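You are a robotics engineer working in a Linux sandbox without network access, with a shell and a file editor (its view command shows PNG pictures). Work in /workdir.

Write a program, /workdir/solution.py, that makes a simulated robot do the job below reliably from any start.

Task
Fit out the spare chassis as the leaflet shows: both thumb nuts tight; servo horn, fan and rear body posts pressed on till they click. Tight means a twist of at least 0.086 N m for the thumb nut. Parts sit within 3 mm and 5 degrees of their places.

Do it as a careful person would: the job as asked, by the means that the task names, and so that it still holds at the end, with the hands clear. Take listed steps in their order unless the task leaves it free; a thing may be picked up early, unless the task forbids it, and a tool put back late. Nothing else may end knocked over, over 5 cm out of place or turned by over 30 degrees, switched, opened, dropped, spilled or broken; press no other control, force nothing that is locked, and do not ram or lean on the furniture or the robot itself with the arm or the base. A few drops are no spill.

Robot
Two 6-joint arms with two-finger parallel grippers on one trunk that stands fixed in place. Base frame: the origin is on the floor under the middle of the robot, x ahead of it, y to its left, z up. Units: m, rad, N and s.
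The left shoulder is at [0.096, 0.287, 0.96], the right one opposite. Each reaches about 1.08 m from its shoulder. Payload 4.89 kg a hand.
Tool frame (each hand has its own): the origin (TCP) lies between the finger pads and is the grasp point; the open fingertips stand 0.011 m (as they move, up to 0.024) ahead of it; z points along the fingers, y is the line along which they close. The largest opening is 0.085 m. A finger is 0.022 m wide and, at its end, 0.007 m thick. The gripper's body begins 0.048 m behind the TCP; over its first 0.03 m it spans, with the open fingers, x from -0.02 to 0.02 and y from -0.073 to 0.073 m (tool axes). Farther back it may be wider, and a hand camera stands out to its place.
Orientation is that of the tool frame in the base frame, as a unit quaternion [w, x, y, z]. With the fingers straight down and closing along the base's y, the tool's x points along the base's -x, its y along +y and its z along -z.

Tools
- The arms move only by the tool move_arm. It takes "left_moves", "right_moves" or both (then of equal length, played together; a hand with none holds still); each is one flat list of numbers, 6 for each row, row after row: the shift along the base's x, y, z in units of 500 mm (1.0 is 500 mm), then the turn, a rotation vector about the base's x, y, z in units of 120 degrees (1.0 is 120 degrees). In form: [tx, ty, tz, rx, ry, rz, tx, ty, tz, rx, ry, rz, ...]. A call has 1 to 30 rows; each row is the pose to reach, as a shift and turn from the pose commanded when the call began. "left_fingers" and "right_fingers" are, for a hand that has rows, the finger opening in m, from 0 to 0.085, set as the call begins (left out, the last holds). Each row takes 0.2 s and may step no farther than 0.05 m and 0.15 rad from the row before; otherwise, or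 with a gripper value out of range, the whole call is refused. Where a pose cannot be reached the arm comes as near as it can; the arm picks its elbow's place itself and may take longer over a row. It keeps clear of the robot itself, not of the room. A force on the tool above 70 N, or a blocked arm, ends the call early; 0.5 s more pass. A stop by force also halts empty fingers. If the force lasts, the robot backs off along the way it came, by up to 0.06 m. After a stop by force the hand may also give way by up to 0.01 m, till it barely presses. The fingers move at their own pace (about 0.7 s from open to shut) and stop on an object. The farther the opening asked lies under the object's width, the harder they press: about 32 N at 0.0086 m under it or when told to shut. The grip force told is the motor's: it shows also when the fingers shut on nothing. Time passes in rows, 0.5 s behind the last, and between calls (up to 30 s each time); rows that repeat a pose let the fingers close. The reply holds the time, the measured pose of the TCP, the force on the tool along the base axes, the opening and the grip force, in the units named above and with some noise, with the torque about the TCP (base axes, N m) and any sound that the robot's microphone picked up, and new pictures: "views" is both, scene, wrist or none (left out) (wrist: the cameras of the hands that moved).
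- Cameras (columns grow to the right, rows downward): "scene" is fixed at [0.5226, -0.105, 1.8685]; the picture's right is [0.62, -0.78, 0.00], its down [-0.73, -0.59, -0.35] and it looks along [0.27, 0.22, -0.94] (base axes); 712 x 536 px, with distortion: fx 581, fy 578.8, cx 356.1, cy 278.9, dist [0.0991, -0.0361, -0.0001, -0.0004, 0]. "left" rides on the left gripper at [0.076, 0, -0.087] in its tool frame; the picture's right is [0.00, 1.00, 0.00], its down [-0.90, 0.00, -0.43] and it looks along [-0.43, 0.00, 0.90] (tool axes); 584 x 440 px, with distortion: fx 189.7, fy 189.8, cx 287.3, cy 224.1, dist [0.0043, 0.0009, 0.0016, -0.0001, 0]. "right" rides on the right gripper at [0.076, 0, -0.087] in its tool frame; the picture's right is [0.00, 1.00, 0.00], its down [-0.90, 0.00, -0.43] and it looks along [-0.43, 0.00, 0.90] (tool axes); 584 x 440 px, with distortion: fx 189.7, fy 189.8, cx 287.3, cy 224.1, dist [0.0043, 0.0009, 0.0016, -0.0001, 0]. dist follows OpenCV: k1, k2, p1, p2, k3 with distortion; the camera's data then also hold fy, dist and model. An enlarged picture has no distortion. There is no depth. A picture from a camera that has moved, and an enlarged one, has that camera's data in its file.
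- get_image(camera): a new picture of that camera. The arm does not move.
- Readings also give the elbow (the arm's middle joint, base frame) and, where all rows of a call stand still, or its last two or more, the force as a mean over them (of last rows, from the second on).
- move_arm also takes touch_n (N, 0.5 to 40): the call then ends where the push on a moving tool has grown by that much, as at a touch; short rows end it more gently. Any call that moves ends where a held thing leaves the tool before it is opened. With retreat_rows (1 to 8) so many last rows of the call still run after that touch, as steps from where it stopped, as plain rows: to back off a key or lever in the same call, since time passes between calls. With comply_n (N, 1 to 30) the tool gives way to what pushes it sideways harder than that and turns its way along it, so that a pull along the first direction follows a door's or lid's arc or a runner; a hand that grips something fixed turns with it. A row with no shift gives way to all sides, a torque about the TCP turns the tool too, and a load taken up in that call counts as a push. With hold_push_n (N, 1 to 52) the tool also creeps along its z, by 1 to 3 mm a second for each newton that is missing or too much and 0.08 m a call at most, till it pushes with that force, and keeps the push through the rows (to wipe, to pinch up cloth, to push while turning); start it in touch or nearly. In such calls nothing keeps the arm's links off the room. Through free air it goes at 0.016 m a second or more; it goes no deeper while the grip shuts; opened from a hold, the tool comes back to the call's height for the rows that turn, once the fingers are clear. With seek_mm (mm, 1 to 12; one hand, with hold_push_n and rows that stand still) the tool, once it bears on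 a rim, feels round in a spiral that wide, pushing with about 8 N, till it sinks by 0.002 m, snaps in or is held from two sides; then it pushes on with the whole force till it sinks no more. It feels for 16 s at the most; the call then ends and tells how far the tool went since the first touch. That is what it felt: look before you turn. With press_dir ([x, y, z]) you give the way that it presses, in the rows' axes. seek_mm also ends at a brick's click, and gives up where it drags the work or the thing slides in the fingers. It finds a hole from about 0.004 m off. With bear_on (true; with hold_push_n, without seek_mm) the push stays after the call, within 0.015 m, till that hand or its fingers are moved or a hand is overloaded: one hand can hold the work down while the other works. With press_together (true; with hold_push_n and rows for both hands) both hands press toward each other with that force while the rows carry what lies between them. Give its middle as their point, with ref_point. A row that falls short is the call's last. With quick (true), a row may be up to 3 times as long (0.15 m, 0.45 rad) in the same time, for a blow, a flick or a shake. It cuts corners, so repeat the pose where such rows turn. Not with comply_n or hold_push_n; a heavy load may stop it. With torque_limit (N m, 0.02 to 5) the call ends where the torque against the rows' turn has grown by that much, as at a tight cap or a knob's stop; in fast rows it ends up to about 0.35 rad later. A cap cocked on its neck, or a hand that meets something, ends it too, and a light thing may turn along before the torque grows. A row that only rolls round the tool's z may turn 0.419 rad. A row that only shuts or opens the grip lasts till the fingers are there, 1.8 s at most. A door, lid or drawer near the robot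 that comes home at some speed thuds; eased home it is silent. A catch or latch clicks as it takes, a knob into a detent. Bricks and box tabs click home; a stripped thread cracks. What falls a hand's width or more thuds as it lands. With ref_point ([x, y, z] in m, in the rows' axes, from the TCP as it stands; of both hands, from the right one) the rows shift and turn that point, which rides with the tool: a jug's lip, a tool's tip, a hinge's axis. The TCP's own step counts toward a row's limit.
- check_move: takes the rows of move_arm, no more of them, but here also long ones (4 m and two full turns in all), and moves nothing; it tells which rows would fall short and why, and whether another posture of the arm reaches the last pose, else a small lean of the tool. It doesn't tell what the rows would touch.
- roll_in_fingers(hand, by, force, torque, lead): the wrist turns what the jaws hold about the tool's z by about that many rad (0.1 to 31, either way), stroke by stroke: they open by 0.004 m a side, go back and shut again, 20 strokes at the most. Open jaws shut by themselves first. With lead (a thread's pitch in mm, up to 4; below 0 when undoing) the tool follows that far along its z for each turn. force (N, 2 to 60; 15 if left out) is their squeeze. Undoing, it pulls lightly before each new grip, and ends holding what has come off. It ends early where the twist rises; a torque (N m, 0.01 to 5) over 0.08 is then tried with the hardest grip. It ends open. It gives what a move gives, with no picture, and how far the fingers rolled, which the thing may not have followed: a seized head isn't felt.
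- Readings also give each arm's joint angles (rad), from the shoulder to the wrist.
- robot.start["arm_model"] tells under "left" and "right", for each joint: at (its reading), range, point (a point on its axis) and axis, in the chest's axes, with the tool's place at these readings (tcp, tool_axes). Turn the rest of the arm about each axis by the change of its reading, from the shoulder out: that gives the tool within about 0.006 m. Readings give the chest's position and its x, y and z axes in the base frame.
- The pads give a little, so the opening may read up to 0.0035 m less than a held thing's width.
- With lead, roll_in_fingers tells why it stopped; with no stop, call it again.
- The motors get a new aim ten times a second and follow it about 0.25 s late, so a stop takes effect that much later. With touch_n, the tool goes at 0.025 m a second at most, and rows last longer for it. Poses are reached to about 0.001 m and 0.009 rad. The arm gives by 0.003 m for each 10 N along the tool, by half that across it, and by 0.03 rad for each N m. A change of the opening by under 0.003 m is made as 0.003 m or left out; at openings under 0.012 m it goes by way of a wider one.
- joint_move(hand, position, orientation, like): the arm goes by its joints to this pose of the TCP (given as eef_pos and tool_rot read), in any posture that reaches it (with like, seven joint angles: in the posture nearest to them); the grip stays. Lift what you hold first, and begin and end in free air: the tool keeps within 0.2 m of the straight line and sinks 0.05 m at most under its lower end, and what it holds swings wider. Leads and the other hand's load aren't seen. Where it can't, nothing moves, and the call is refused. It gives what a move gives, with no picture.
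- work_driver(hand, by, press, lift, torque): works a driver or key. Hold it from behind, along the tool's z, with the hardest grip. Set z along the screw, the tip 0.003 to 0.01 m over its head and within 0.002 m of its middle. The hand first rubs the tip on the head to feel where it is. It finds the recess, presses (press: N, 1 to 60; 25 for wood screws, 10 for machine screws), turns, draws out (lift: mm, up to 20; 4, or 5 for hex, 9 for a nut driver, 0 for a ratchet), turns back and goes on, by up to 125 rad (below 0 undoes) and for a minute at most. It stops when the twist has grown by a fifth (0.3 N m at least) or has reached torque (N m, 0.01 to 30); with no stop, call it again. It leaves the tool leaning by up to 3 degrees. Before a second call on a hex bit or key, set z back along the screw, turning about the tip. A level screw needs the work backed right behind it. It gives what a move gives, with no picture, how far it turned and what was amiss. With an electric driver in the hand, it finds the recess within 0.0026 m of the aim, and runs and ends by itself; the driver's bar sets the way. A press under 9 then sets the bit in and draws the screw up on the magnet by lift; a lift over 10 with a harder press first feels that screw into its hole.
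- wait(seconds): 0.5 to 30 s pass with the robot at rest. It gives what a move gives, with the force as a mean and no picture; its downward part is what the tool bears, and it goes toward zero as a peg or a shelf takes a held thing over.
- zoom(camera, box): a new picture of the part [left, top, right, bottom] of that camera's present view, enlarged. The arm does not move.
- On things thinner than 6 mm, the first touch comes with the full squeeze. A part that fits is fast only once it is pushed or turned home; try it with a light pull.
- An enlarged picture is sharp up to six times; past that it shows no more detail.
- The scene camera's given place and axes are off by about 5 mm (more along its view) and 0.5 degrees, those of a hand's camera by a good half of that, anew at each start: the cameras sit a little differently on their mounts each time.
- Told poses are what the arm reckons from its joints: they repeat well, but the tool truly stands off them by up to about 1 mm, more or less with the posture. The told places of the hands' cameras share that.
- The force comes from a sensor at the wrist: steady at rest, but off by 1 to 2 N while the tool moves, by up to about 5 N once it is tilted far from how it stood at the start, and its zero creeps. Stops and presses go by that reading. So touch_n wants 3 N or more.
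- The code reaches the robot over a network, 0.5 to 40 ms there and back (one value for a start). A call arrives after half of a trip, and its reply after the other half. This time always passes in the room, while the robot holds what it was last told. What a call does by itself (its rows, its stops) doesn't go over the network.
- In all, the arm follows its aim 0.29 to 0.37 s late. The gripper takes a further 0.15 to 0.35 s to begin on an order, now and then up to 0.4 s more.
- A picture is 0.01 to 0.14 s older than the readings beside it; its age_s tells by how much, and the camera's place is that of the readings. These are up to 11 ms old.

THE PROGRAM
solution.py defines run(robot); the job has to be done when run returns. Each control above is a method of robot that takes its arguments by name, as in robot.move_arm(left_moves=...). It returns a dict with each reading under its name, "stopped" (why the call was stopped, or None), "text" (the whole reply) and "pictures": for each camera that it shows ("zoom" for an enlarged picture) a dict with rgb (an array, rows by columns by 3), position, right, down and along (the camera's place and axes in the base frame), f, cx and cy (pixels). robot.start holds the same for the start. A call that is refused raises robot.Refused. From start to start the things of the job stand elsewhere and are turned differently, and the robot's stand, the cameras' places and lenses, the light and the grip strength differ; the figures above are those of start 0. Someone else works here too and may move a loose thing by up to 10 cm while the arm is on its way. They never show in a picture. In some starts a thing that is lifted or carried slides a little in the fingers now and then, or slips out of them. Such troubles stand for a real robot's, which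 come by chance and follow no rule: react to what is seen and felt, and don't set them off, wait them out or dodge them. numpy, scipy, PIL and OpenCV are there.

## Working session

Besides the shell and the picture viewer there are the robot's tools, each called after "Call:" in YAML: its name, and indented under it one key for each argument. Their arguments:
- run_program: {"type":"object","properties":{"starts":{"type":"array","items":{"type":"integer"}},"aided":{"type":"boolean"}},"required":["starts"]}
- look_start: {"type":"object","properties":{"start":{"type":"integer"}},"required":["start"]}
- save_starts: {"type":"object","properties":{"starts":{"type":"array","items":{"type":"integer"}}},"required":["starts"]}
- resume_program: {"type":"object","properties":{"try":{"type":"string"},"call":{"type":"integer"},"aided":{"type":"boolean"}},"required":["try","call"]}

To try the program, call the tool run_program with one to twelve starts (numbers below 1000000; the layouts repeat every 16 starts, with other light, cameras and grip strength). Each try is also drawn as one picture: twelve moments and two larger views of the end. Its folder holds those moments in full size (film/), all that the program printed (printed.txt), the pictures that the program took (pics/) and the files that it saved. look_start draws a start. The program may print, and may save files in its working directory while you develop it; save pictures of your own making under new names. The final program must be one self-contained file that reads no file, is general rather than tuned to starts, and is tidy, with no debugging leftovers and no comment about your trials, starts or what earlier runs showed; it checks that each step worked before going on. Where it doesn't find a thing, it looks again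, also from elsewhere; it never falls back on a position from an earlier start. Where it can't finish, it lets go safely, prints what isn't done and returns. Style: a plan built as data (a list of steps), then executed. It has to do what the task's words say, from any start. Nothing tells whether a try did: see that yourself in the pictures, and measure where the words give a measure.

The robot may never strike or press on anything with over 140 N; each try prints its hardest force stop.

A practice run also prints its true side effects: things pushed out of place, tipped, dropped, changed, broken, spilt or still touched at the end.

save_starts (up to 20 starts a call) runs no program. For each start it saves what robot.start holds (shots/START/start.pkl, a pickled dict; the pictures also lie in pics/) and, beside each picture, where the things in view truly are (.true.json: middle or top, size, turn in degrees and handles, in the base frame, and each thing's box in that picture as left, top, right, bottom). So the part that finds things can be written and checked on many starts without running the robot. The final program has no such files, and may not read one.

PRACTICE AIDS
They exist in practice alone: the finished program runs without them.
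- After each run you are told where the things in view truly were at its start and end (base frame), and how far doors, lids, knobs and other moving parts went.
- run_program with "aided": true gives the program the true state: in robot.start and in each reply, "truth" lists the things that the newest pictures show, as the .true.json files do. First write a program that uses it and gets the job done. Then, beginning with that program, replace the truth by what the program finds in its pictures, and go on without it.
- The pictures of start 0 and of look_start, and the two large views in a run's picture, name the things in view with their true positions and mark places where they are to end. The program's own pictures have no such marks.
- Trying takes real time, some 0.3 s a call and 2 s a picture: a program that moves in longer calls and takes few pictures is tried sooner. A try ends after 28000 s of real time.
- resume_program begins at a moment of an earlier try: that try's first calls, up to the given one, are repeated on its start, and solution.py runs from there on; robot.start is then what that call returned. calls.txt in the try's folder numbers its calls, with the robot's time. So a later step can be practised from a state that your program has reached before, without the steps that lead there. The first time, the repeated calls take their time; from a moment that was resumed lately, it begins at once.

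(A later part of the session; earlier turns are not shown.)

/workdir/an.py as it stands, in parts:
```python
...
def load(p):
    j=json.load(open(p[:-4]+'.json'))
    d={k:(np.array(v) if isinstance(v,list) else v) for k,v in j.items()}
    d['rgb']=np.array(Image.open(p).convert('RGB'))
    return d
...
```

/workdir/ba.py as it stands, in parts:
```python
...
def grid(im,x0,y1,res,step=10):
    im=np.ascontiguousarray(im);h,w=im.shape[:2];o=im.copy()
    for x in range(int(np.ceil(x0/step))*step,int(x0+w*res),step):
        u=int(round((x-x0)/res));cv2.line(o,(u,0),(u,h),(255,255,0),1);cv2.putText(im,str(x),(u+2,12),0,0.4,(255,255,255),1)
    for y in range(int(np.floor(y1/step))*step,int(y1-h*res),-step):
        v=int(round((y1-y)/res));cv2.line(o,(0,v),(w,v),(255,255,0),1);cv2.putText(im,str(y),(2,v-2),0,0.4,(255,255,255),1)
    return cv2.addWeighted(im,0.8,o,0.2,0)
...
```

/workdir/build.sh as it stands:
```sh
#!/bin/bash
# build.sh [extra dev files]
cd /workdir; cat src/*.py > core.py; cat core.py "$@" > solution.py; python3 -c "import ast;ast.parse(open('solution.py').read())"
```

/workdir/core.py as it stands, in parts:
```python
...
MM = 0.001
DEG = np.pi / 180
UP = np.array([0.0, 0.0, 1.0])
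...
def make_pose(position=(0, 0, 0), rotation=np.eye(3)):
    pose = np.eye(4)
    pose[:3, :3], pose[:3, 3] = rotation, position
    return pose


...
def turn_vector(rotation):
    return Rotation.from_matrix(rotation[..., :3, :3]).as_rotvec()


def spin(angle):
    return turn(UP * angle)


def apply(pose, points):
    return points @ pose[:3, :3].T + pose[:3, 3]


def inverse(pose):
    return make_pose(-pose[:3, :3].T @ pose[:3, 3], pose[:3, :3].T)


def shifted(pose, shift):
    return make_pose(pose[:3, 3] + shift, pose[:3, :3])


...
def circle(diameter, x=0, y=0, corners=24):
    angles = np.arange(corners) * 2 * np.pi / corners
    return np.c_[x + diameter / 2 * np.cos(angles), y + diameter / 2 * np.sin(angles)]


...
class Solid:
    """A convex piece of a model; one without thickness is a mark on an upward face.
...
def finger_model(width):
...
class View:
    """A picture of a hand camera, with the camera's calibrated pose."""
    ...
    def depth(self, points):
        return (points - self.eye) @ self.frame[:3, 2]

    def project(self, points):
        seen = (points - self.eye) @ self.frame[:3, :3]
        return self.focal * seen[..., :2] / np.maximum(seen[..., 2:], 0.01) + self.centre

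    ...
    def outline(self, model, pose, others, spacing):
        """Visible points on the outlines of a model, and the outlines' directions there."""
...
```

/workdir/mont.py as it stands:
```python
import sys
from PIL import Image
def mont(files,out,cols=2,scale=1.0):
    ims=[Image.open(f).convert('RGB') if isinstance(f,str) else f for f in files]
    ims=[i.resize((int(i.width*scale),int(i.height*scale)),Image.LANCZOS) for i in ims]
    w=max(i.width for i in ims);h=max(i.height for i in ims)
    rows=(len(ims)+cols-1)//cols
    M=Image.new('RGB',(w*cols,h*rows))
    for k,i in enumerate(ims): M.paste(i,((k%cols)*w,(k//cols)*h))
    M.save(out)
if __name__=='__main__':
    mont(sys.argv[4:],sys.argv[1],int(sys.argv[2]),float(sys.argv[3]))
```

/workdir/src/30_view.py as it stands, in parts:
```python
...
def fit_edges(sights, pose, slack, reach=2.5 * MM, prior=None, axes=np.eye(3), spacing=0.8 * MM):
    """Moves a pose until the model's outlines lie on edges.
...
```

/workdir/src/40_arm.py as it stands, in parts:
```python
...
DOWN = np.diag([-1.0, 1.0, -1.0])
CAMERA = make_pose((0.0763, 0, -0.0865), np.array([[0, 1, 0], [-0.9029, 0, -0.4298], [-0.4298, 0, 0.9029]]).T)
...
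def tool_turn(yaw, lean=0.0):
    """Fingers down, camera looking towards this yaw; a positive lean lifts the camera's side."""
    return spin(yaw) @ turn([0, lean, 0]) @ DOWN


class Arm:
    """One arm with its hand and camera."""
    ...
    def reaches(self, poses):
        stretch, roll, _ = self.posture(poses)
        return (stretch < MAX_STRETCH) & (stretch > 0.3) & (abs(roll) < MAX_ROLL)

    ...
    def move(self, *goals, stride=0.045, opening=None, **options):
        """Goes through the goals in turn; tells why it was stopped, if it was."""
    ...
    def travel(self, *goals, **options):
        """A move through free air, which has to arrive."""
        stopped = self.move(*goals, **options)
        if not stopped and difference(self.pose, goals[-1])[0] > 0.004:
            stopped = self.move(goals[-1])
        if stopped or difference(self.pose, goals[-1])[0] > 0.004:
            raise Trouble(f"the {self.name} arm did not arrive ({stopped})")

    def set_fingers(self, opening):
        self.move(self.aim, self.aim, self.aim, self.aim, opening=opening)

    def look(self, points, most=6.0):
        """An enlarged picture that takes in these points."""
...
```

```bash
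cd /workdir && cat > ex.py <<'E'
import pickle
def run(robot):
    R=dict(robot.start);A={h:Arm(robot,h,R) for h in('left','right')};L=[]
    truth=R['truth']
    def keep(n,v,a): v.name=n;v.arm=a.name;L.append(v.__dict__)
    def survey(a,y):
        a.travel(make_pose((0.816,y,1.073),DOWN),opening=0.085)
        keep('survey',a.look(np.array([(x,y+d,0.74) for x,dd in((0.57,.3),(1.1,.3)) for d in(-dd,dd)])),a)
    def pads(a):
        for w in(0.06,0.025):
            a.set_fingers(w);r=a.robot.wait(seconds=.5);R.update(r)
            P=np.concatenate([s.corners for s in finger_model(a.width) if s.exact])
            keep('pads',a.look(apply(a.pose,np.r_[P+[.008,.008,.008],P-[.008,.008,0]])),a)
    def close(a,t):
        c=np.array(t['centre']);r=max(t['size'])/2+.015
        for yaw,tilt in((0,0),(0,35),(-70*a.side,30)):
            Q=tool_turn(yaw*DEG);eye=c+.2*spin(yaw*DEG)@[-np.sin(tilt*DEG),0,np.cos(tilt*DEG)];p=make_pose(eye-Q@CAMERA[:3,3],Q)
            if a.reaches(p) and p[2,3]>.83:
                a.travel(p,opening=.085);keep(t['name'],a.look(c+r*np.array([[1,0,0],[-1,0,0],[0,1,0],[0,-1,0]])),a)
    l,r=A['left'],A['right']
    survey(r,-0.22);pads(r)
    for t in truth:
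        if t['centre'][1]<0.03 and (t['tilt']>1 or 'nut' in t['name']): close(r,t)
    r.move(make_pose((0.55,-0.5,1.1),DOWN))
    survey(l,0.15);survey(l,0.52);pads(l)
    for t in truth:
        if t['centre'][1]>0.03 and t['tilt']>1: close(l,t)
    pickle.dump(L,open('log.pkl','wb'))
E
./build.sh ex.py
```

```text
(no output)
```

Call:
run_program:
  starts: [15,8,25,4,1,0]
  aided: true

```text
start 15: the program ran to its end; ended at 35 s after 31 calls; force stops 0; side effects: none; picture: runs/011_start15/film.png
truly, at the start (base frame, m): spare chassis middle [0.791, 0.068, 0.776], turned -92.0 degrees; saddle pack middle [0.72, -0.43, 0.751], turned -25.0 degrees; saddle pack middle [0.954, -0.284, 0.751], turned 15.0 degrees; battery strap middle [0.82, -0.181, 0.762], turned 0.0 degrees; steering servo middle [0.806, 0.422, 0.76], turned -65.0 degrees; radio receiver middle [0.645, 0.248, 0.748], turned -178.0 degrees; speed control middle [1.0, 0.06, 0.75], turned -164.0 degrees; foam bumper middle [0.97, 0.283, 0.751], turned 0.0 degrees; bumper plate middle [0.961, 0.469, 0.746], turned 103.0 degrees; thumb nut middle [0.775, -0.225, 0.754], turned -102.0 degrees; body post middle [0.842, -0.22, 0.779], turned -90.0 degrees; thumb nut middle [0.81, -0.223, 0.755], turned -96.0 degrees; body post middle [0.886, -0.22, 0.779], turned -90.0 degrees; servo horn middle [0.745, 0.31, 0.761], turned -90.0 degrees; cooling fan middle [0.964, -0.042, 0.746], turned 164.0 degrees
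truly, at the end (base frame, m): spare chassis middle [0.791, 0.068, 0.776], turned -92.0 degrees; saddle pack middle [0.72, -0.43, 0.751], turned -25.0 degrees; saddle pack middle [0.954, -0.284, 0.751], turned 15.0 degrees; battery strap middle [0.82, -0.181, 0.762], turned 0.0 degrees; steering servo middle [0.806, 0.422, 0.76], turned -65.0 degrees; radio receiver middle [0.645, 0.248, 0.748], turned -178.0 degrees; speed control middle [1.0, 0.06, 0.75], turned -164.0 degrees; foam bumper middle [0.97, 0.283, 0.751], turned 0.0 degrees; bumper plate middle [0.961, 0.469, 0.746], turned 103.0 degrees; thumb nut middle [0.775, -0.225, 0.754], turned -102.0 degrees; body post middle [0.842, -0.22, 0.779], turned -90.0 degrees; thumb nut middle [0.81, -0.223, 0.755], turned -96.0 degrees; body post middle [0.886, -0.22, 0.779], turned -90.0 degrees; servo horn middle [0.745, 0.31, 0.761], turned -90.0 degrees; cooling fan middle [0.964, -0.042, 0.746], turned 164.0 degrees

start 8: the program ran to its end; ended at 42 s after 37 calls; force stops 0; side effects: none; picture: runs/011_start8/film.png
truly, at the start (base frame, m): spare chassis middle [0.725, 0.067, 0.776], turned -94.0 degrees; saddle pack middle [0.742, -0.365, 0.751], turned 8.0 degrees; saddle pack middle [0.879, -0.045, 0.751], turned 108.0 degrees; battery strap middle [0.717, -0.177, 0.756], turned -177.0 degrees; steering servo middle [0.858, 0.415, 0.76], turned 144.0 degrees; radio receiver middle [1.005, 0.249, 0.748], turned 75.0 degrees; speed control middle [0.913, 0.098, 0.75], turned 145.0 degrees; foam bumper middle [0.782, 0.455, 0.751], turned -174.0 degrees; bumper plate middle [0.945, 0.488, 0.746], turned -84.0 degrees; thumb nut middle [0.754, -0.22, 0.76], turned -90.0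 degrees; body post middle [0.842, -0.22, 0.779], turned -90.0 degrees; thumb nut middle [0.809, -0.216, 0.755], turned -86.0 degrees; body post middle [0.886, -0.22, 0.779], turned -90.0 degrees; servo horn middle [0.745, 0.31, 0.761], turned -90.0 degrees; cooling fan middle [0.902, -0.306, 0.746], turned 84.0 degrees
truly, at the end (base frame, m): spare chassis middle [0.725, 0.067, 0.776], turned -94.0 degrees; saddle pack middle [0.742, -0.365, 0.751], turned 8.0 degrees; saddle pack middle [0.879, -0.045, 0.751], turned 108.0 degrees; battery strap middle [0.717, -0.177, 0.756], turned -177.0 degrees; steering servo middle [0.858, 0.415, 0.76], turned 144.0 degrees; radio receiver middle [1.005, 0.249, 0.748], turned 75.0 degrees; speed control middle [0.913, 0.098, 0.75], turned 145.0 degrees; foam bumper middle [0.782, 0.455, 0.751], turned -174.0 degrees; bumper plate middle [0.945, 0.488, 0.746], turned -84.0 degrees; thumb nut middle [0.754, -0.22, 0.76], turned -90.0 degrees; body post middle [0.842, -0.22, 0.779], turned -90.0 degrees; thumb nut middle [0.809, -0.216, 0.755], turned -86.0 degrees; body post middle [0.886, -0.22, 0.779], turned -90.0 degrees; servo horn middle [0.745, 0.31, 0.761], turned -90.0 degrees; cooling fan middle [0.902, -0.306, 0.746], turned 84.0 degrees

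start 25: the program ran to its end; ended at 42 s after 35 calls; force stops 0; side effects: none; picture: runs/011_start25/film.png
truly, at the start (base frame, m): spare chassis middle [0.811, 0.178, 0.776], turned -92.0 degrees; saddle pack middle [0.82, -0.293, 0.751], turned -58.0 degrees; saddle pack middle [1.046, -0.15, 0.751], turned -47.0 degrees; battery strap middle [0.791, -0.04, 0.748], turned 167.0 degrees; steering servo middle [0.675, 0.503, 0.76], turned 62.0 degrees; radio receiver middle [0.968, 0.159, 0.748], turned -95.0 degrees; speed control middle [0.954, 0.261, 0.75], turned 154.0 degrees; foam bumper middle [0.971, 0.496, 0.751], turned -95.0 degrees; bumper plate middle [0.951, 0.368, 0.746], turned -108.0 degrees; thumb nut middle [0.754, -0.12, 0.76], turned -90.0 degrees; body post middle [0.842, -0.12, 0.779], turned -90.0 degrees; thumb nut middle [0.798, -0.12, 0.76], turned -90.0 degrees; body post middle [0.886, -0.12, 0.779], turned -90.0 degrees; servo horn middle [0.745, 0.41, 0.761], turned -90.0 degrees; cooling fan middle [0.961, 0.027, 0.746], turned 134.0 degrees
truly, at the end (base frame, m): spare chassis middle [0.811, 0.178, 0.776], turned -92.0 degrees; saddle pack middle [0.82, -0.293, 0.751], turned -58.0 degrees; saddle pack middle [1.046, -0.15, 0.751], turned -47.0 degrees; battery strap middle [0.791, -0.04, 0.748], turned 167.0 degrees; steering servo middle [0.675, 0.503, 0.76], turned 62.0 degrees; radio receiver middle [0.968, 0.159, 0.748], turned -95.0 degrees; speed control middle [0.954, 0.261, 0.75], turned 154.0 degrees; foam bumper middle [0.971, 0.496, 0.751], turned -95.0 degrees; bumper plate middle [0.951, 0.368, 0.746], turned -108.0 degrees; thumb nut middle [0.754, -0.12, 0.76], turned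 -90.0 degrees; body post middle [0.842, -0.12, 0.779], turned -90.0 degrees; thumb nut middle [0.798, -0.12, 0.76], turned -90.0 degrees; body post middle [0.886, -0.12, 0.779], turned -90.0 degrees; servo horn middle [0.745, 0.41, 0.761], turned -90.0 degrees; cooling fan middle [0.961, 0.027, 0.746], turned 134.0 degrees

start 4: the program ran to its end; ended at 36 s after 31 calls; force stops 0; side effects: none; picture: runs/011_start4/film.png
truly, at the start (base frame, m): spare chassis middle [0.748, 0.054, 0.776], turned -96.0 degrees; saddle pack middle [0.627, -0.276, 0.751], turned -91.0 degrees; saddle pack middle [0.892, -0.293, 0.751], turned -136.0 degrees; battery strap middle [0.773, -0.361, 0.746], turned 87.0 degrees; steering servo middle [0.667, 0.344, 0.76], turned -14.0 degrees; radio receiver middle [0.946, 0.221, 0.748], turned 91.0 degrees; speed control middle [0.979, 0.344, 0.75], turned -45.0 degrees; foam bumper middle [0.941, 0.464, 0.751], turned -165.0 degrees; bumper plate middle [0.801, 0.357, 0.75], turned 82.0 degrees; thumb nut middle [0.765, -0.205, 0.751], turned -101.0 degrees; body post middle [0.842, -0.22, 0.779], turned -90.0 degrees; thumb nut middle [0.811, -0.206, 0.751], turned -98.0 degrees; body post middle [0.886, -0.22, 0.779], turned -90.0 degrees; servo horn middle [0.745, 0.31, 0.761], turned -90.0 degrees; cooling fan middle [0.967, 0.093, 0.746], turned -3.0 degrees
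truly, at the end (base frame, m): spare chassis middle [0.748, 0.054, 0.776], turned -96.0 degrees; saddle pack middle [0.627, -0.276, 0.751], turned -91.0 degrees; saddle pack middle [0.892, -0.293, 0.751], turned -136.0 degrees; battery strap middle [0.773, -0.361, 0.746], turned 87.0 degrees; steering servo middle [0.667, 0.344, 0.76], turned -14.0 degrees; radio receiver middle [0.946, 0.221, 0.748], turned 91.0 degrees; speed control middle [0.979, 0.344, 0.75], turned -45.0 degrees; foam bumper middle [0.941, 0.464, 0.751], turned -165.0 degrees; bumper plate middle [0.801, 0.357, 0.75], turned 82.0 degrees; thumb nut middle [0.765, -0.205, 0.751], turned -101.0 degrees; body post middle [0.842, -0.22, 0.779], turned -90.0 degrees; thumb nut middle [0.811, -0.206, 0.751], turned -98.0 degrees; body post middle [0.886, -0.22, 0.779], turned -90.0 degrees; servo horn middle [0.745, 0.31, 0.761], turned -90.0 degrees; cooling fan middle [0.967, 0.093, 0.746], turned -3.0 degrees

start 1: the program ran to its end; ended at 33 s after 29 calls; force stops 0; side effects: none; picture: runs/011_start1/film.png
truly, at the start (base frame, m): spare chassis middle [0.736, 0.267, 0.776], turned 104.0 degrees; saddle pack middle [0.949, 0.092, 0.751], turned 32.0 degrees; saddle pack middle [0.797, -0.157, 0.751], turned -15.0 degrees; battery strap middle [0.662, -0.054, 0.749], turned 44.0 degrees; steering servo middle [0.676, 0.579, 0.76], turned -140.0 degrees; radio receiver middle [0.958, 0.484, 0.748], turned -137.0 degrees; speed control middle [0.914, 0.327, 0.75], turned 127.0 degrees; foam bumper middle [0.856, 0.633, 0.751], turned -79.0 degrees; bumper plate middle [0.971, 0.541, 0.746], turned -172.0 degrees; thumb nut middle [0.756, -0.001, 0.751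], turned -88.0 degrees; body post middle [0.842, -0.02, 0.779], turned -90.0 degrees; thumb nut middle [0.806, -0.001, 0.751], turned -72.0 degrees; body post middle [0.886, -0.02, 0.779], turned -90.0 degrees; servo horn middle [0.745, 0.51, 0.761], turned -90.0 degrees; cooling fan middle [0.969, 0.219, 0.746], turned -171.0 degrees
truly, at the end (base frame, m): spare chassis middle [0.736, 0.267, 0.776], turned 104.0 degrees; saddle pack middle [0.949, 0.092, 0.751], turned 32.0 degrees; saddle pack middle [0.797, -0.157, 0.751], turned -15.0 degrees; battery strap middle [0.662, -0.054, 0.749], turned 44.0 degrees; steering servo middle [0.676, 0.579, 0.76], turned -140.0 degrees; radio receiver middle [0.958, 0.484, 0.748], turned -137.0 degrees; speed control middle [0.914, 0.327, 0.75], turned 127.0 degrees; foam bumper middle [0.856, 0.633, 0.751], turned -79.0 degrees; bumper plate middle [0.971, 0.541, 0.746], turned -172.0 degrees; thumb nut middle [0.756, -0.001, 0.751], turned -88.0 degrees; body post middle [0.842, -0.02, 0.779], turned -90.0 degrees; thumb nut middle [0.806, -0.001, 0.751], turned -72.0 degrees; body post middle [0.886, -0.02, 0.779], turned -90.0 degrees; servo horn middle [0.745, 0.51, 0.761], turned -90.0 degrees; cooling fan middle [0.969, 0.219, 0.746], turned -171.0 degrees

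start 0: the program ran to its end; ended at 34 s after 31 calls; force stops 0; side effects: none; picture: runs/011_start0/film.png
truly, at the start (base frame, m): spare chassis middle [0.712, 0.206, 0.776], turned -76.0 degrees; saddle pack middle [0.904, -0.254, 0.751], turned 92.0 degrees; saddle pack middle [0.834, -0.181, 0.751], turned 89.0 degrees; battery strap middle [0.767, -0.035, 0.762], turned -1.0 degrees; steering servo middle [0.819, 0.563, 0.76], turned -142.0 degrees; radio receiver middle [0.899, 0.199, 0.748], turned -107.0 degrees; speed control middle [0.984, 0.419, 0.75], turned 82.0 degrees; foam bumper middle [1.033, 0.528, 0.751], turned -138.0 degrees; bumper plate middle [0.711, 0.556, 0.746], turned -98.0 degrees; thumb nut middle [0.754, -0.07, 0.76], turned -90.0 degrees; body post middle [0.842, -0.07, 0.779], turned -90.0 degrees; thumb nut middle [0.798, -0.07, 0.76], turned -90.0 degrees; body post middle [0.886, -0.07, 0.779], turned -90.0 degrees; servo horn middle [0.745, 0.46, 0.761], turned -90.0 degrees; cooling fan middle [0.896, -0.137, 0.746], turned 62.0 degrees
truly, at the end (base frame, m): spare chassis middle [0.712, 0.206, 0.776], turned -76.0 degrees; saddle pack middle [0.904, -0.254, 0.751], turned 92.0 degrees; saddle pack middle [0.834, -0.181, 0.751], turned 89.0 degrees; battery strap middle [0.767, -0.035, 0.762], turned -1.0 degrees; steering servo middle [0.819, 0.563, 0.76], turned -142.0 degrees; radio receiver middle [0.899, 0.199, 0.748], turned -107.0 degrees; speed control middle [0.984, 0.419, 0.75], turned 82.0 degrees; foam bumper middle [1.033, 0.528, 0.751], turned -138.0 degrees; bumper plate middle [0.711, 0.556, 0.746], turned -98.0 degrees; thumb nut middle [0.754, -0.07, 0.76], turned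 -90.0 degrees; body post middle [0.842, -0.07, 0.779], turned -90.0 degrees; thumb nut middle [0.798, -0.07, 0.76], turned -90.0 degrees; body post middle [0.886, -0.07, 0.779], turned -90.0 degrees; servo horn middle [0.745, 0.46, 0.761], turned -90.0 degrees; cooling fan middle [0.896, -0.137, 0.746], turned 62.0 degrees
```

```bash
cd /workdir && cat > dv.py <<'E'
from core import *
import pickle,json,glob,sys
from PIL import Image
from mont import mont
np.set_printoptions(precision=3,suppress=True,linewidth=200)
def loadv(run):
    out=[]
    for d in pickle.load(open(run+'/log.pkl','rb')):
        v=View.__new__(View);v.__dict__.update(d);out.append(v)
    return out
def gam(im,g=.7): return (255*(im/255.)**g).astype(np.uint8)
def truth(s): return json.load(open(f'shots/{s%16}/pics/000_scene.true.json'))['things']
def draw(v,items,scale=1.5,crop=False):
    im=cv2.resize(gam(v.rgb),None,fx=scale,fy=scale,interpolation=cv2.INTER_CUBIC);Q=[]
    for model,pose in items:
        p,t=v.outline(model,pose,[],max(.0008,3*v.depth(pose[:3,3])/v.focal/scale));q=(v.project(apply(pose,p))+.5)*scale-.5;Q.append(q)
        for u in q: cv2.circle(im,tuple((u*16).astype(int)),12,(255,0,255),-1,cv2.LINE_AA,4)
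    if crop and len(Q[0]):
        lo=np.maximum(Q[0].min(0)-30,0).astype(int);hi=(Q[0].max(0)+30).astype(int);im=im[lo[1]:hi[1],lo[0]:hi[0]]
    return Image.fromarray(im)
E
python3 - <<'E'
from dv import *
I=[]
for s in(15,8,25,4,1,0): I+=[Image.fromarray(v.rgb) for v in loadv(f'runs/011_start{s}') if v.name=='survey']
mont(I[:12],'v/a.png',3,1)
I=[]
for s in(15,8,25,4): 
    V=[v for v in loadv(f'runs/011_start{s}') if v.name not in('survey','pads')];print(s,[v.name for v in V])
    I+=[Image.fromarray(v.rgb) for v in V]
mont([I[k] for k in(0,1,2,3,4,5,6,7,8,12,13,14,15,16,17,24,25,27,28,30) if k<len(I)],'v/b.png',5,.62)
E
```

```text
15 ['thumb nut', 'thumb nut', 'thumb nut', 'thumb nut', 'thumb nut', 'thumb nut']
8 ['battery strap', 'battery strap', 'battery strap', 'thumb nut', 'thumb nut', 'thumb nut', 'thumb nut', 'thumb nut', 'thumb nut']
25 ['battery strap', 'battery strap', 'thumb nut', 'thumb nut', 'thumb nut', 'thumb nut', 'thumb nut', 'thumb nut']
4 ['thumb nut', 'thumb nut', 'thumb nut', 'thumb nut', 'bumper plate', 'bumper plate']
```

View /workdir/v/a.png

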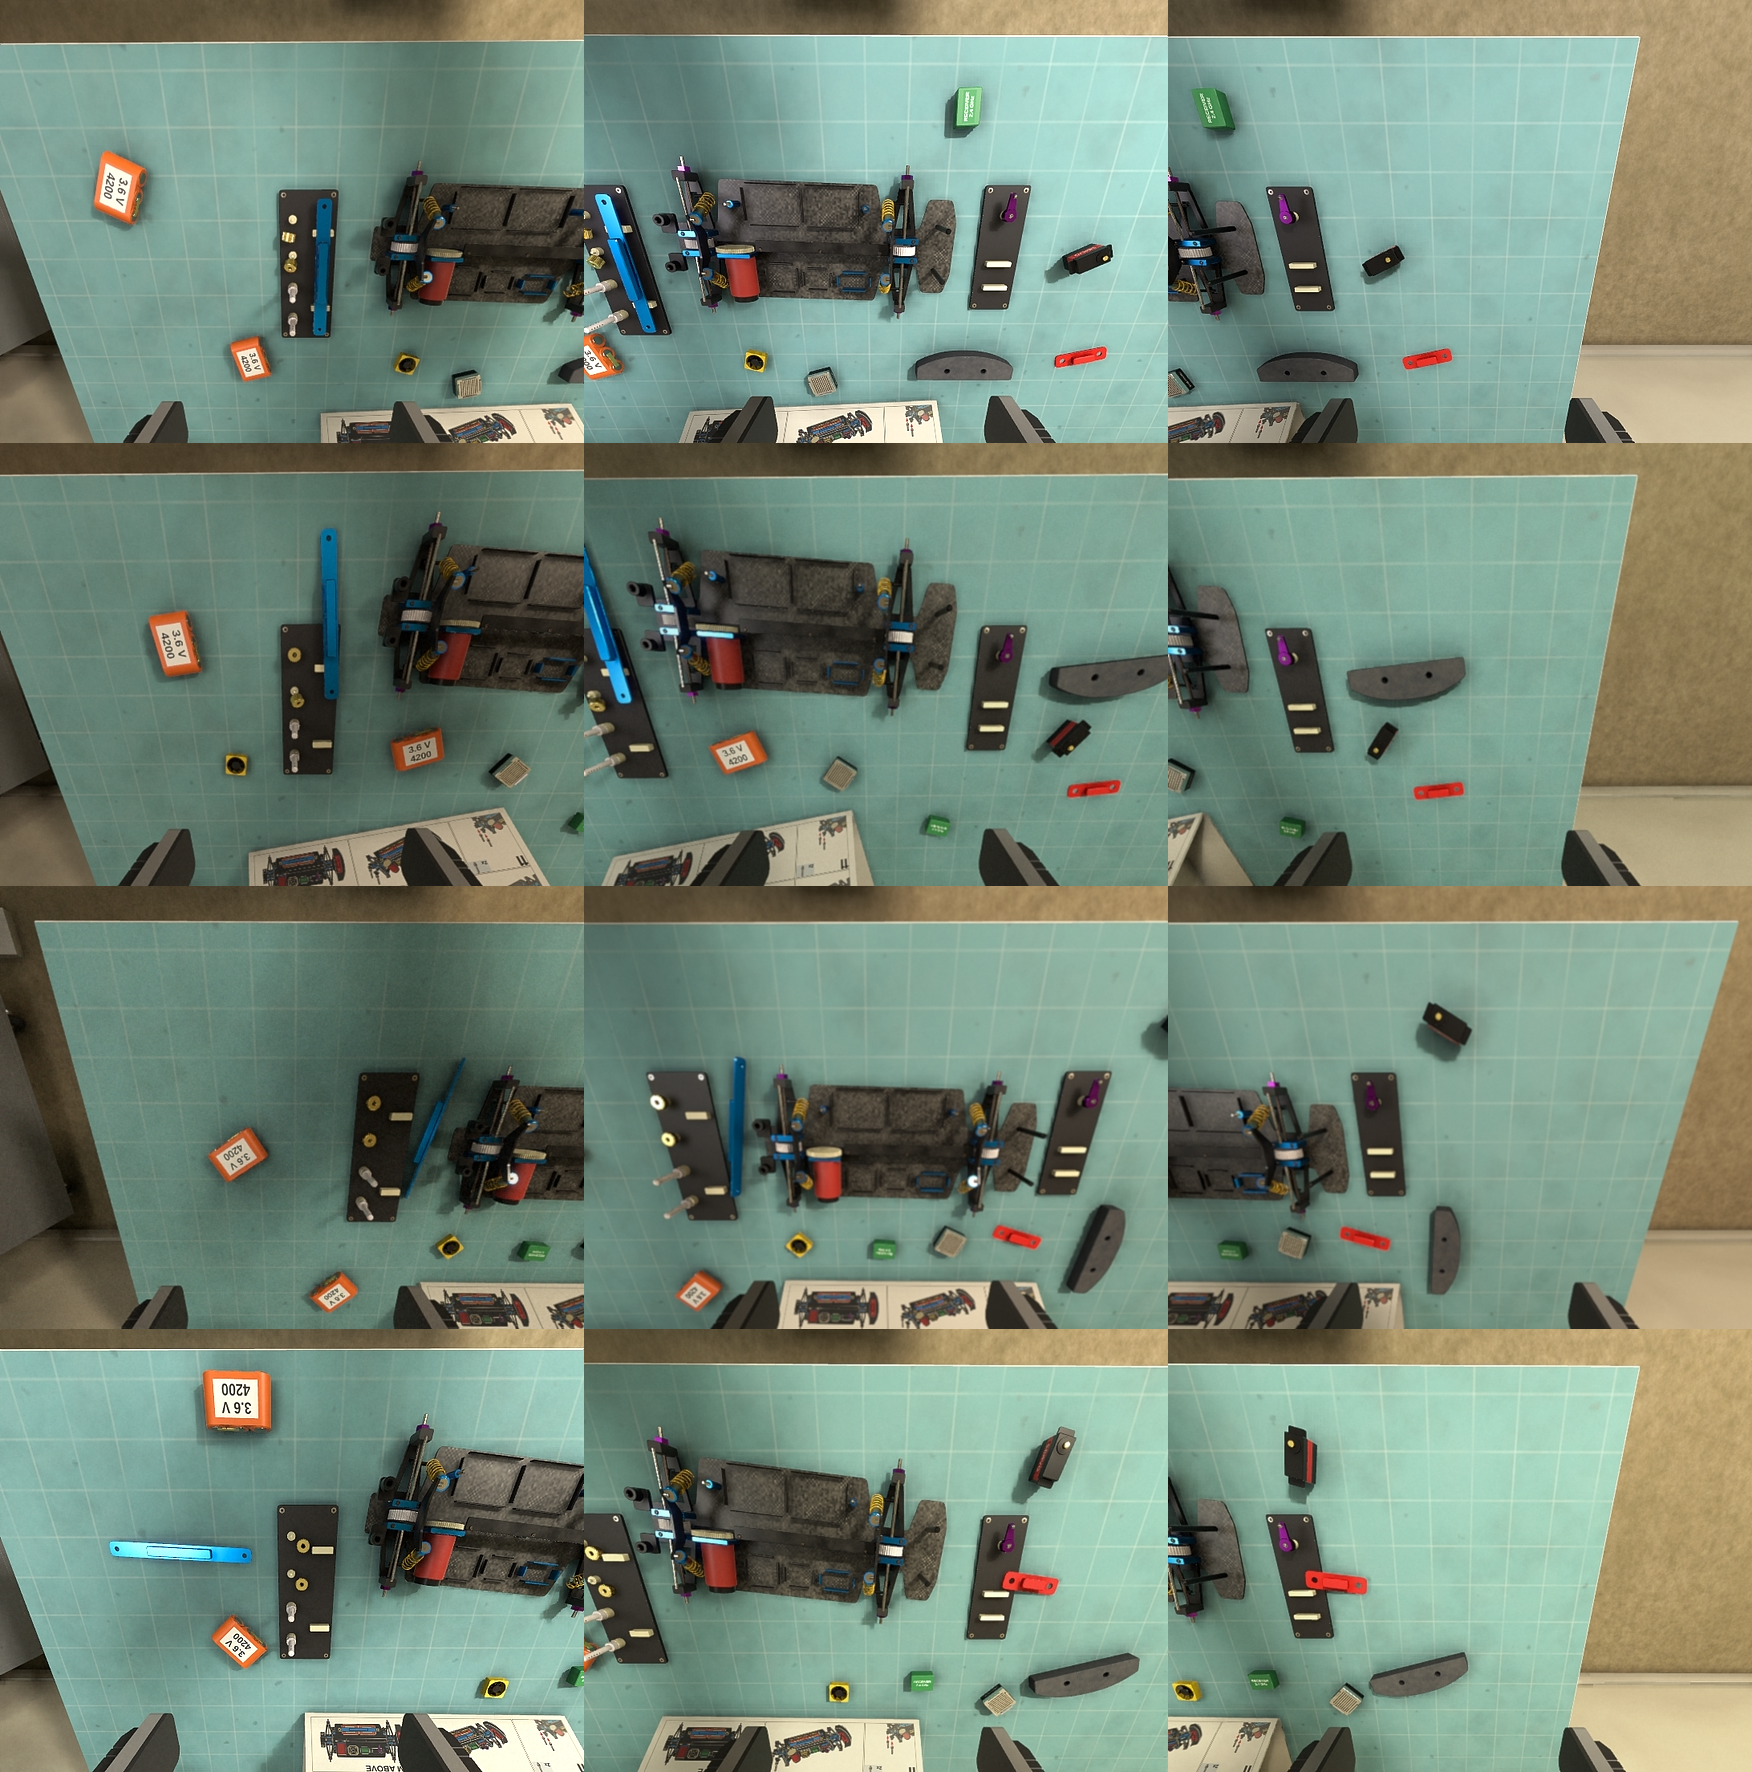

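View /workdir/v/b.png

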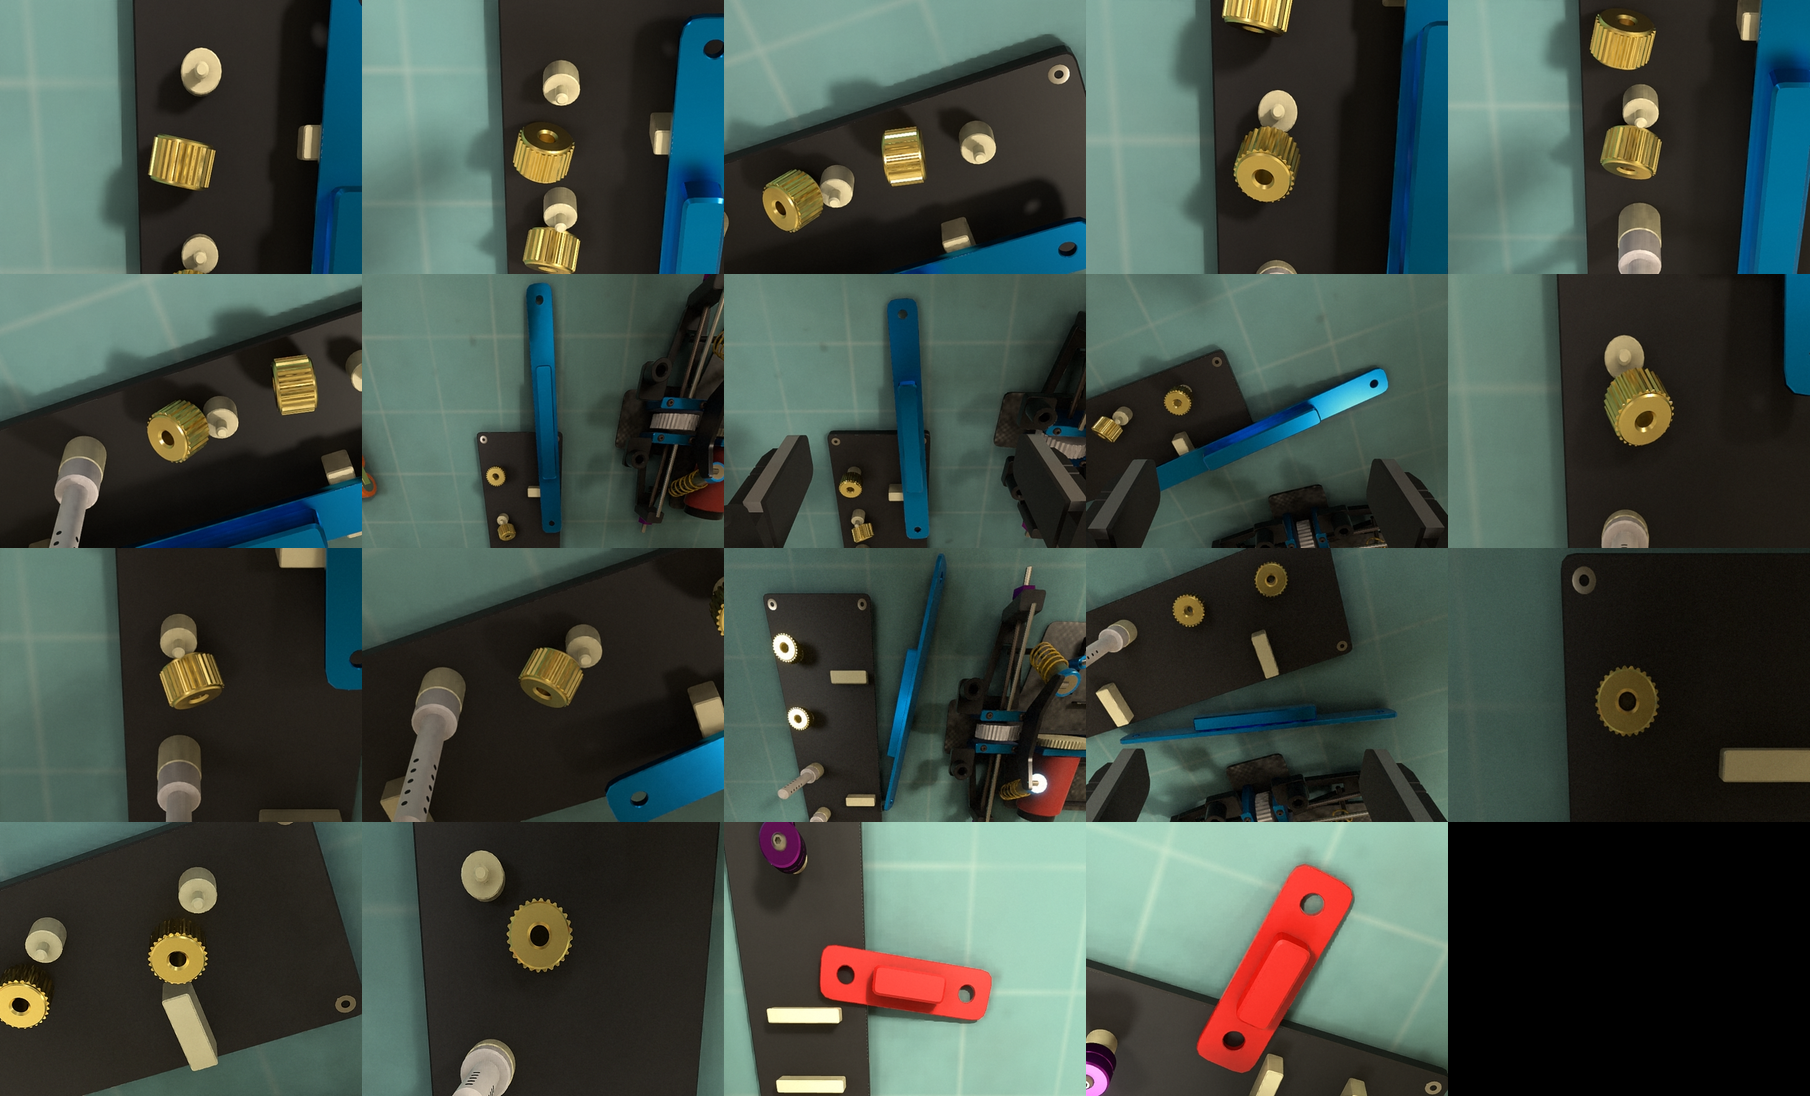

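```bash
cd /workdir && cat >> src/30_view.py <<'E'

def mount_error(views):
    """How the camera sits off its told place, from pictures of the finger pads."""
    for view in views:
        view.frame = CAMERA
    sights = [(view, finger_model(view.width), []) for view in views]
    pads = make_pose(UP * 0.01)
    sights = [(view, [Solid(s.colour, s.corners / MM - UP * 10, s.exact) for s in model], []) for view, model, _ in sights]
    starts = [shifted(pads, CAMERA[:3, :2] @ (np.array(shift) * 3.5 * MM)) for shift in ((0, 0), (1, 0), (-1, 0), (0, 1), (0, -1))]
    fits = [fit_edges(sights, start, (4, 4, 4, 0.5, 0.5, 0.5), 5 * MM, pads, spacing=0.4 * MM) for start in starts]
    found, share = max(fits, key=lambda fit: fit[1])
    return inverse(CAMERA) @ pads @ inverse(found) @ CAMERA, share

E
./build.sh; cat > t2.py <<'E'
from dv import *
import time
I=[]
for s in(15,8,25,4,1,0):
    V=loadv(f'runs/011_start{s}')
    for h in('left','right'):
        P=[v for v in V if v.name=='pads' and v.arm==h];t=time.time()
        E,sh=mount_error(P);o=[E]+[mount_error([p])[0] for p in P]
        print(s,h,'%.2f'%sh,*[np.r_[e[:3,3]*1000,turn_vector(e)/DEG].round(2) for e in o],'%.1fs'%(time.time()-t))
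        for v in V:
            if v.arm==h: v.frame=v.hand@CAMERA@E
        if h=='left': I+=[draw(v,[(finger_model(v.width),v.hand)],1) for v in P[:1]]
    pickle.dump([v.__dict__ for v in V],open(f'runs/011_start{s}/log.pkl','wb'))
    if s in(4,25):
        for v,y in((V[0],{4:-.22,25:-.12}[s]),([v for v in V if v.name=='survey'][1],{4:.31,25:.41}[s])):
            from ba import grid
            u,w=np.meshgrid(np.arange(584),np.arange(300));P=np.stack([.71+u*.0004,y+.07-w*.0004,0*u+.746],-1)
            I.append(Image.fromarray(grid(gam(cv2.remap(v.rgb,v.project(P).astype(np.float32),None,cv2.INTER_CUBIC)),710,70,.4,20)))
mont([I[k] for k in(0,1,3,4,6,7)],'v/a.png',2,1.2)
E
python3 t2.py
```

```text
15 left 1.00 [-0.89 -1.36 -0.07 -0.    0.14  0.07] [-0.88 -1.27 -0.31  0.05  0.14  0.07] [-0.88 -0.8   0.79  0.23  0.14  0.08] 1.8s
15 right 0.99 [ 2.26 -3.26 -3.22  0.05 -0.25  0.  ] [ 2.21 -3.19 -3.46  0.09 -0.23  0.  ] [ 2.17 -2.9  -2.53  0.18 -0.22 -0.  ] 1.8s
8 left 1.00 [ 1.3   3.28  1.93  0.36 -0.07  0.38] [ 1.28  3.39  1.76  0.41 -0.06  0.38] [ 1.23  3.06  2.84  0.24 -0.05  0.35] 1.8s
8 right 0.98 [-1.93  2.83 -0.5  -0.14 -0.19  0.25] [-1.95  2.83 -0.6  -0.14 -0.18  0.24] [-1.97  3.41 -0.1   0.11 -0.17  0.25] 1.8s
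25 left 0.95 [-2.26 -0.43 -0.88  0.2  -0.09  0.01] [-2.3  -0.32 -1.04  0.26 -0.07  0.02] [-2.11 -0.29 -0.24  0.24 -0.15  0.05] 1.8s
25 right 0.99 [ 0.61 -2.47 -0.64 -0.1   0.03 -0.09] [ 0.68 -2.4  -0.8  -0.07  0.01 -0.08] [ 0.59 -2.17 -0.19  0.02  0.03 -0.1 ] 1.9s
4 left 1.00 [ 0.13 -2.13 -2.18 -0.03  0.14 -0.11] [ 0.08 -2.05 -2.41  0.02  0.15 -0.13] [ 0.   -1.57 -1.01  0.18  0.18 -0.13] 1.5s
4 right 1.00 [ 1.42  3.68  5.81 -0.25 -0.08  0.01] [ 1.4   3.89  5.52 -0.15 -0.06  0.01] [ 1.4   4.37  6.51  0.06 -0.08  0.02] 1.4s
1 left 1.00 [-0.42  0.59 -4.16  0.09 -0.15 -0.44] [-0.41  0.64 -4.34  0.11 -0.14 -0.44] [-0.35  0.85 -3.28  0.18 -0.17 -0.39] 1.0s
1 right 1.00 [-0.06 -1.34  4.85  0.41  0.04  0.06] [-0.04 -1.48  4.89  0.33  0.04  0.07] [-0.04 -1.83  4.97  0.18  0.03  0.06] 1.2s
0 left 0.99 [ 1.36  1.52  2.59  0.15 -0.1   0.13] [ 1.3   1.7   2.36  0.24 -0.07  0.12] [ 1.37  1.69  3.63  0.19 -0.1   0.18] 1.8s
0 right 1.00 [ 3.61 -0.47 -1.75 -0.01  0.07  0.02] [ 3.64 -0.45 -1.95 -0.    0.07  0.03] [ 3.58  0.03 -1.04  0.2   0.07  0.02] 1.8s
```

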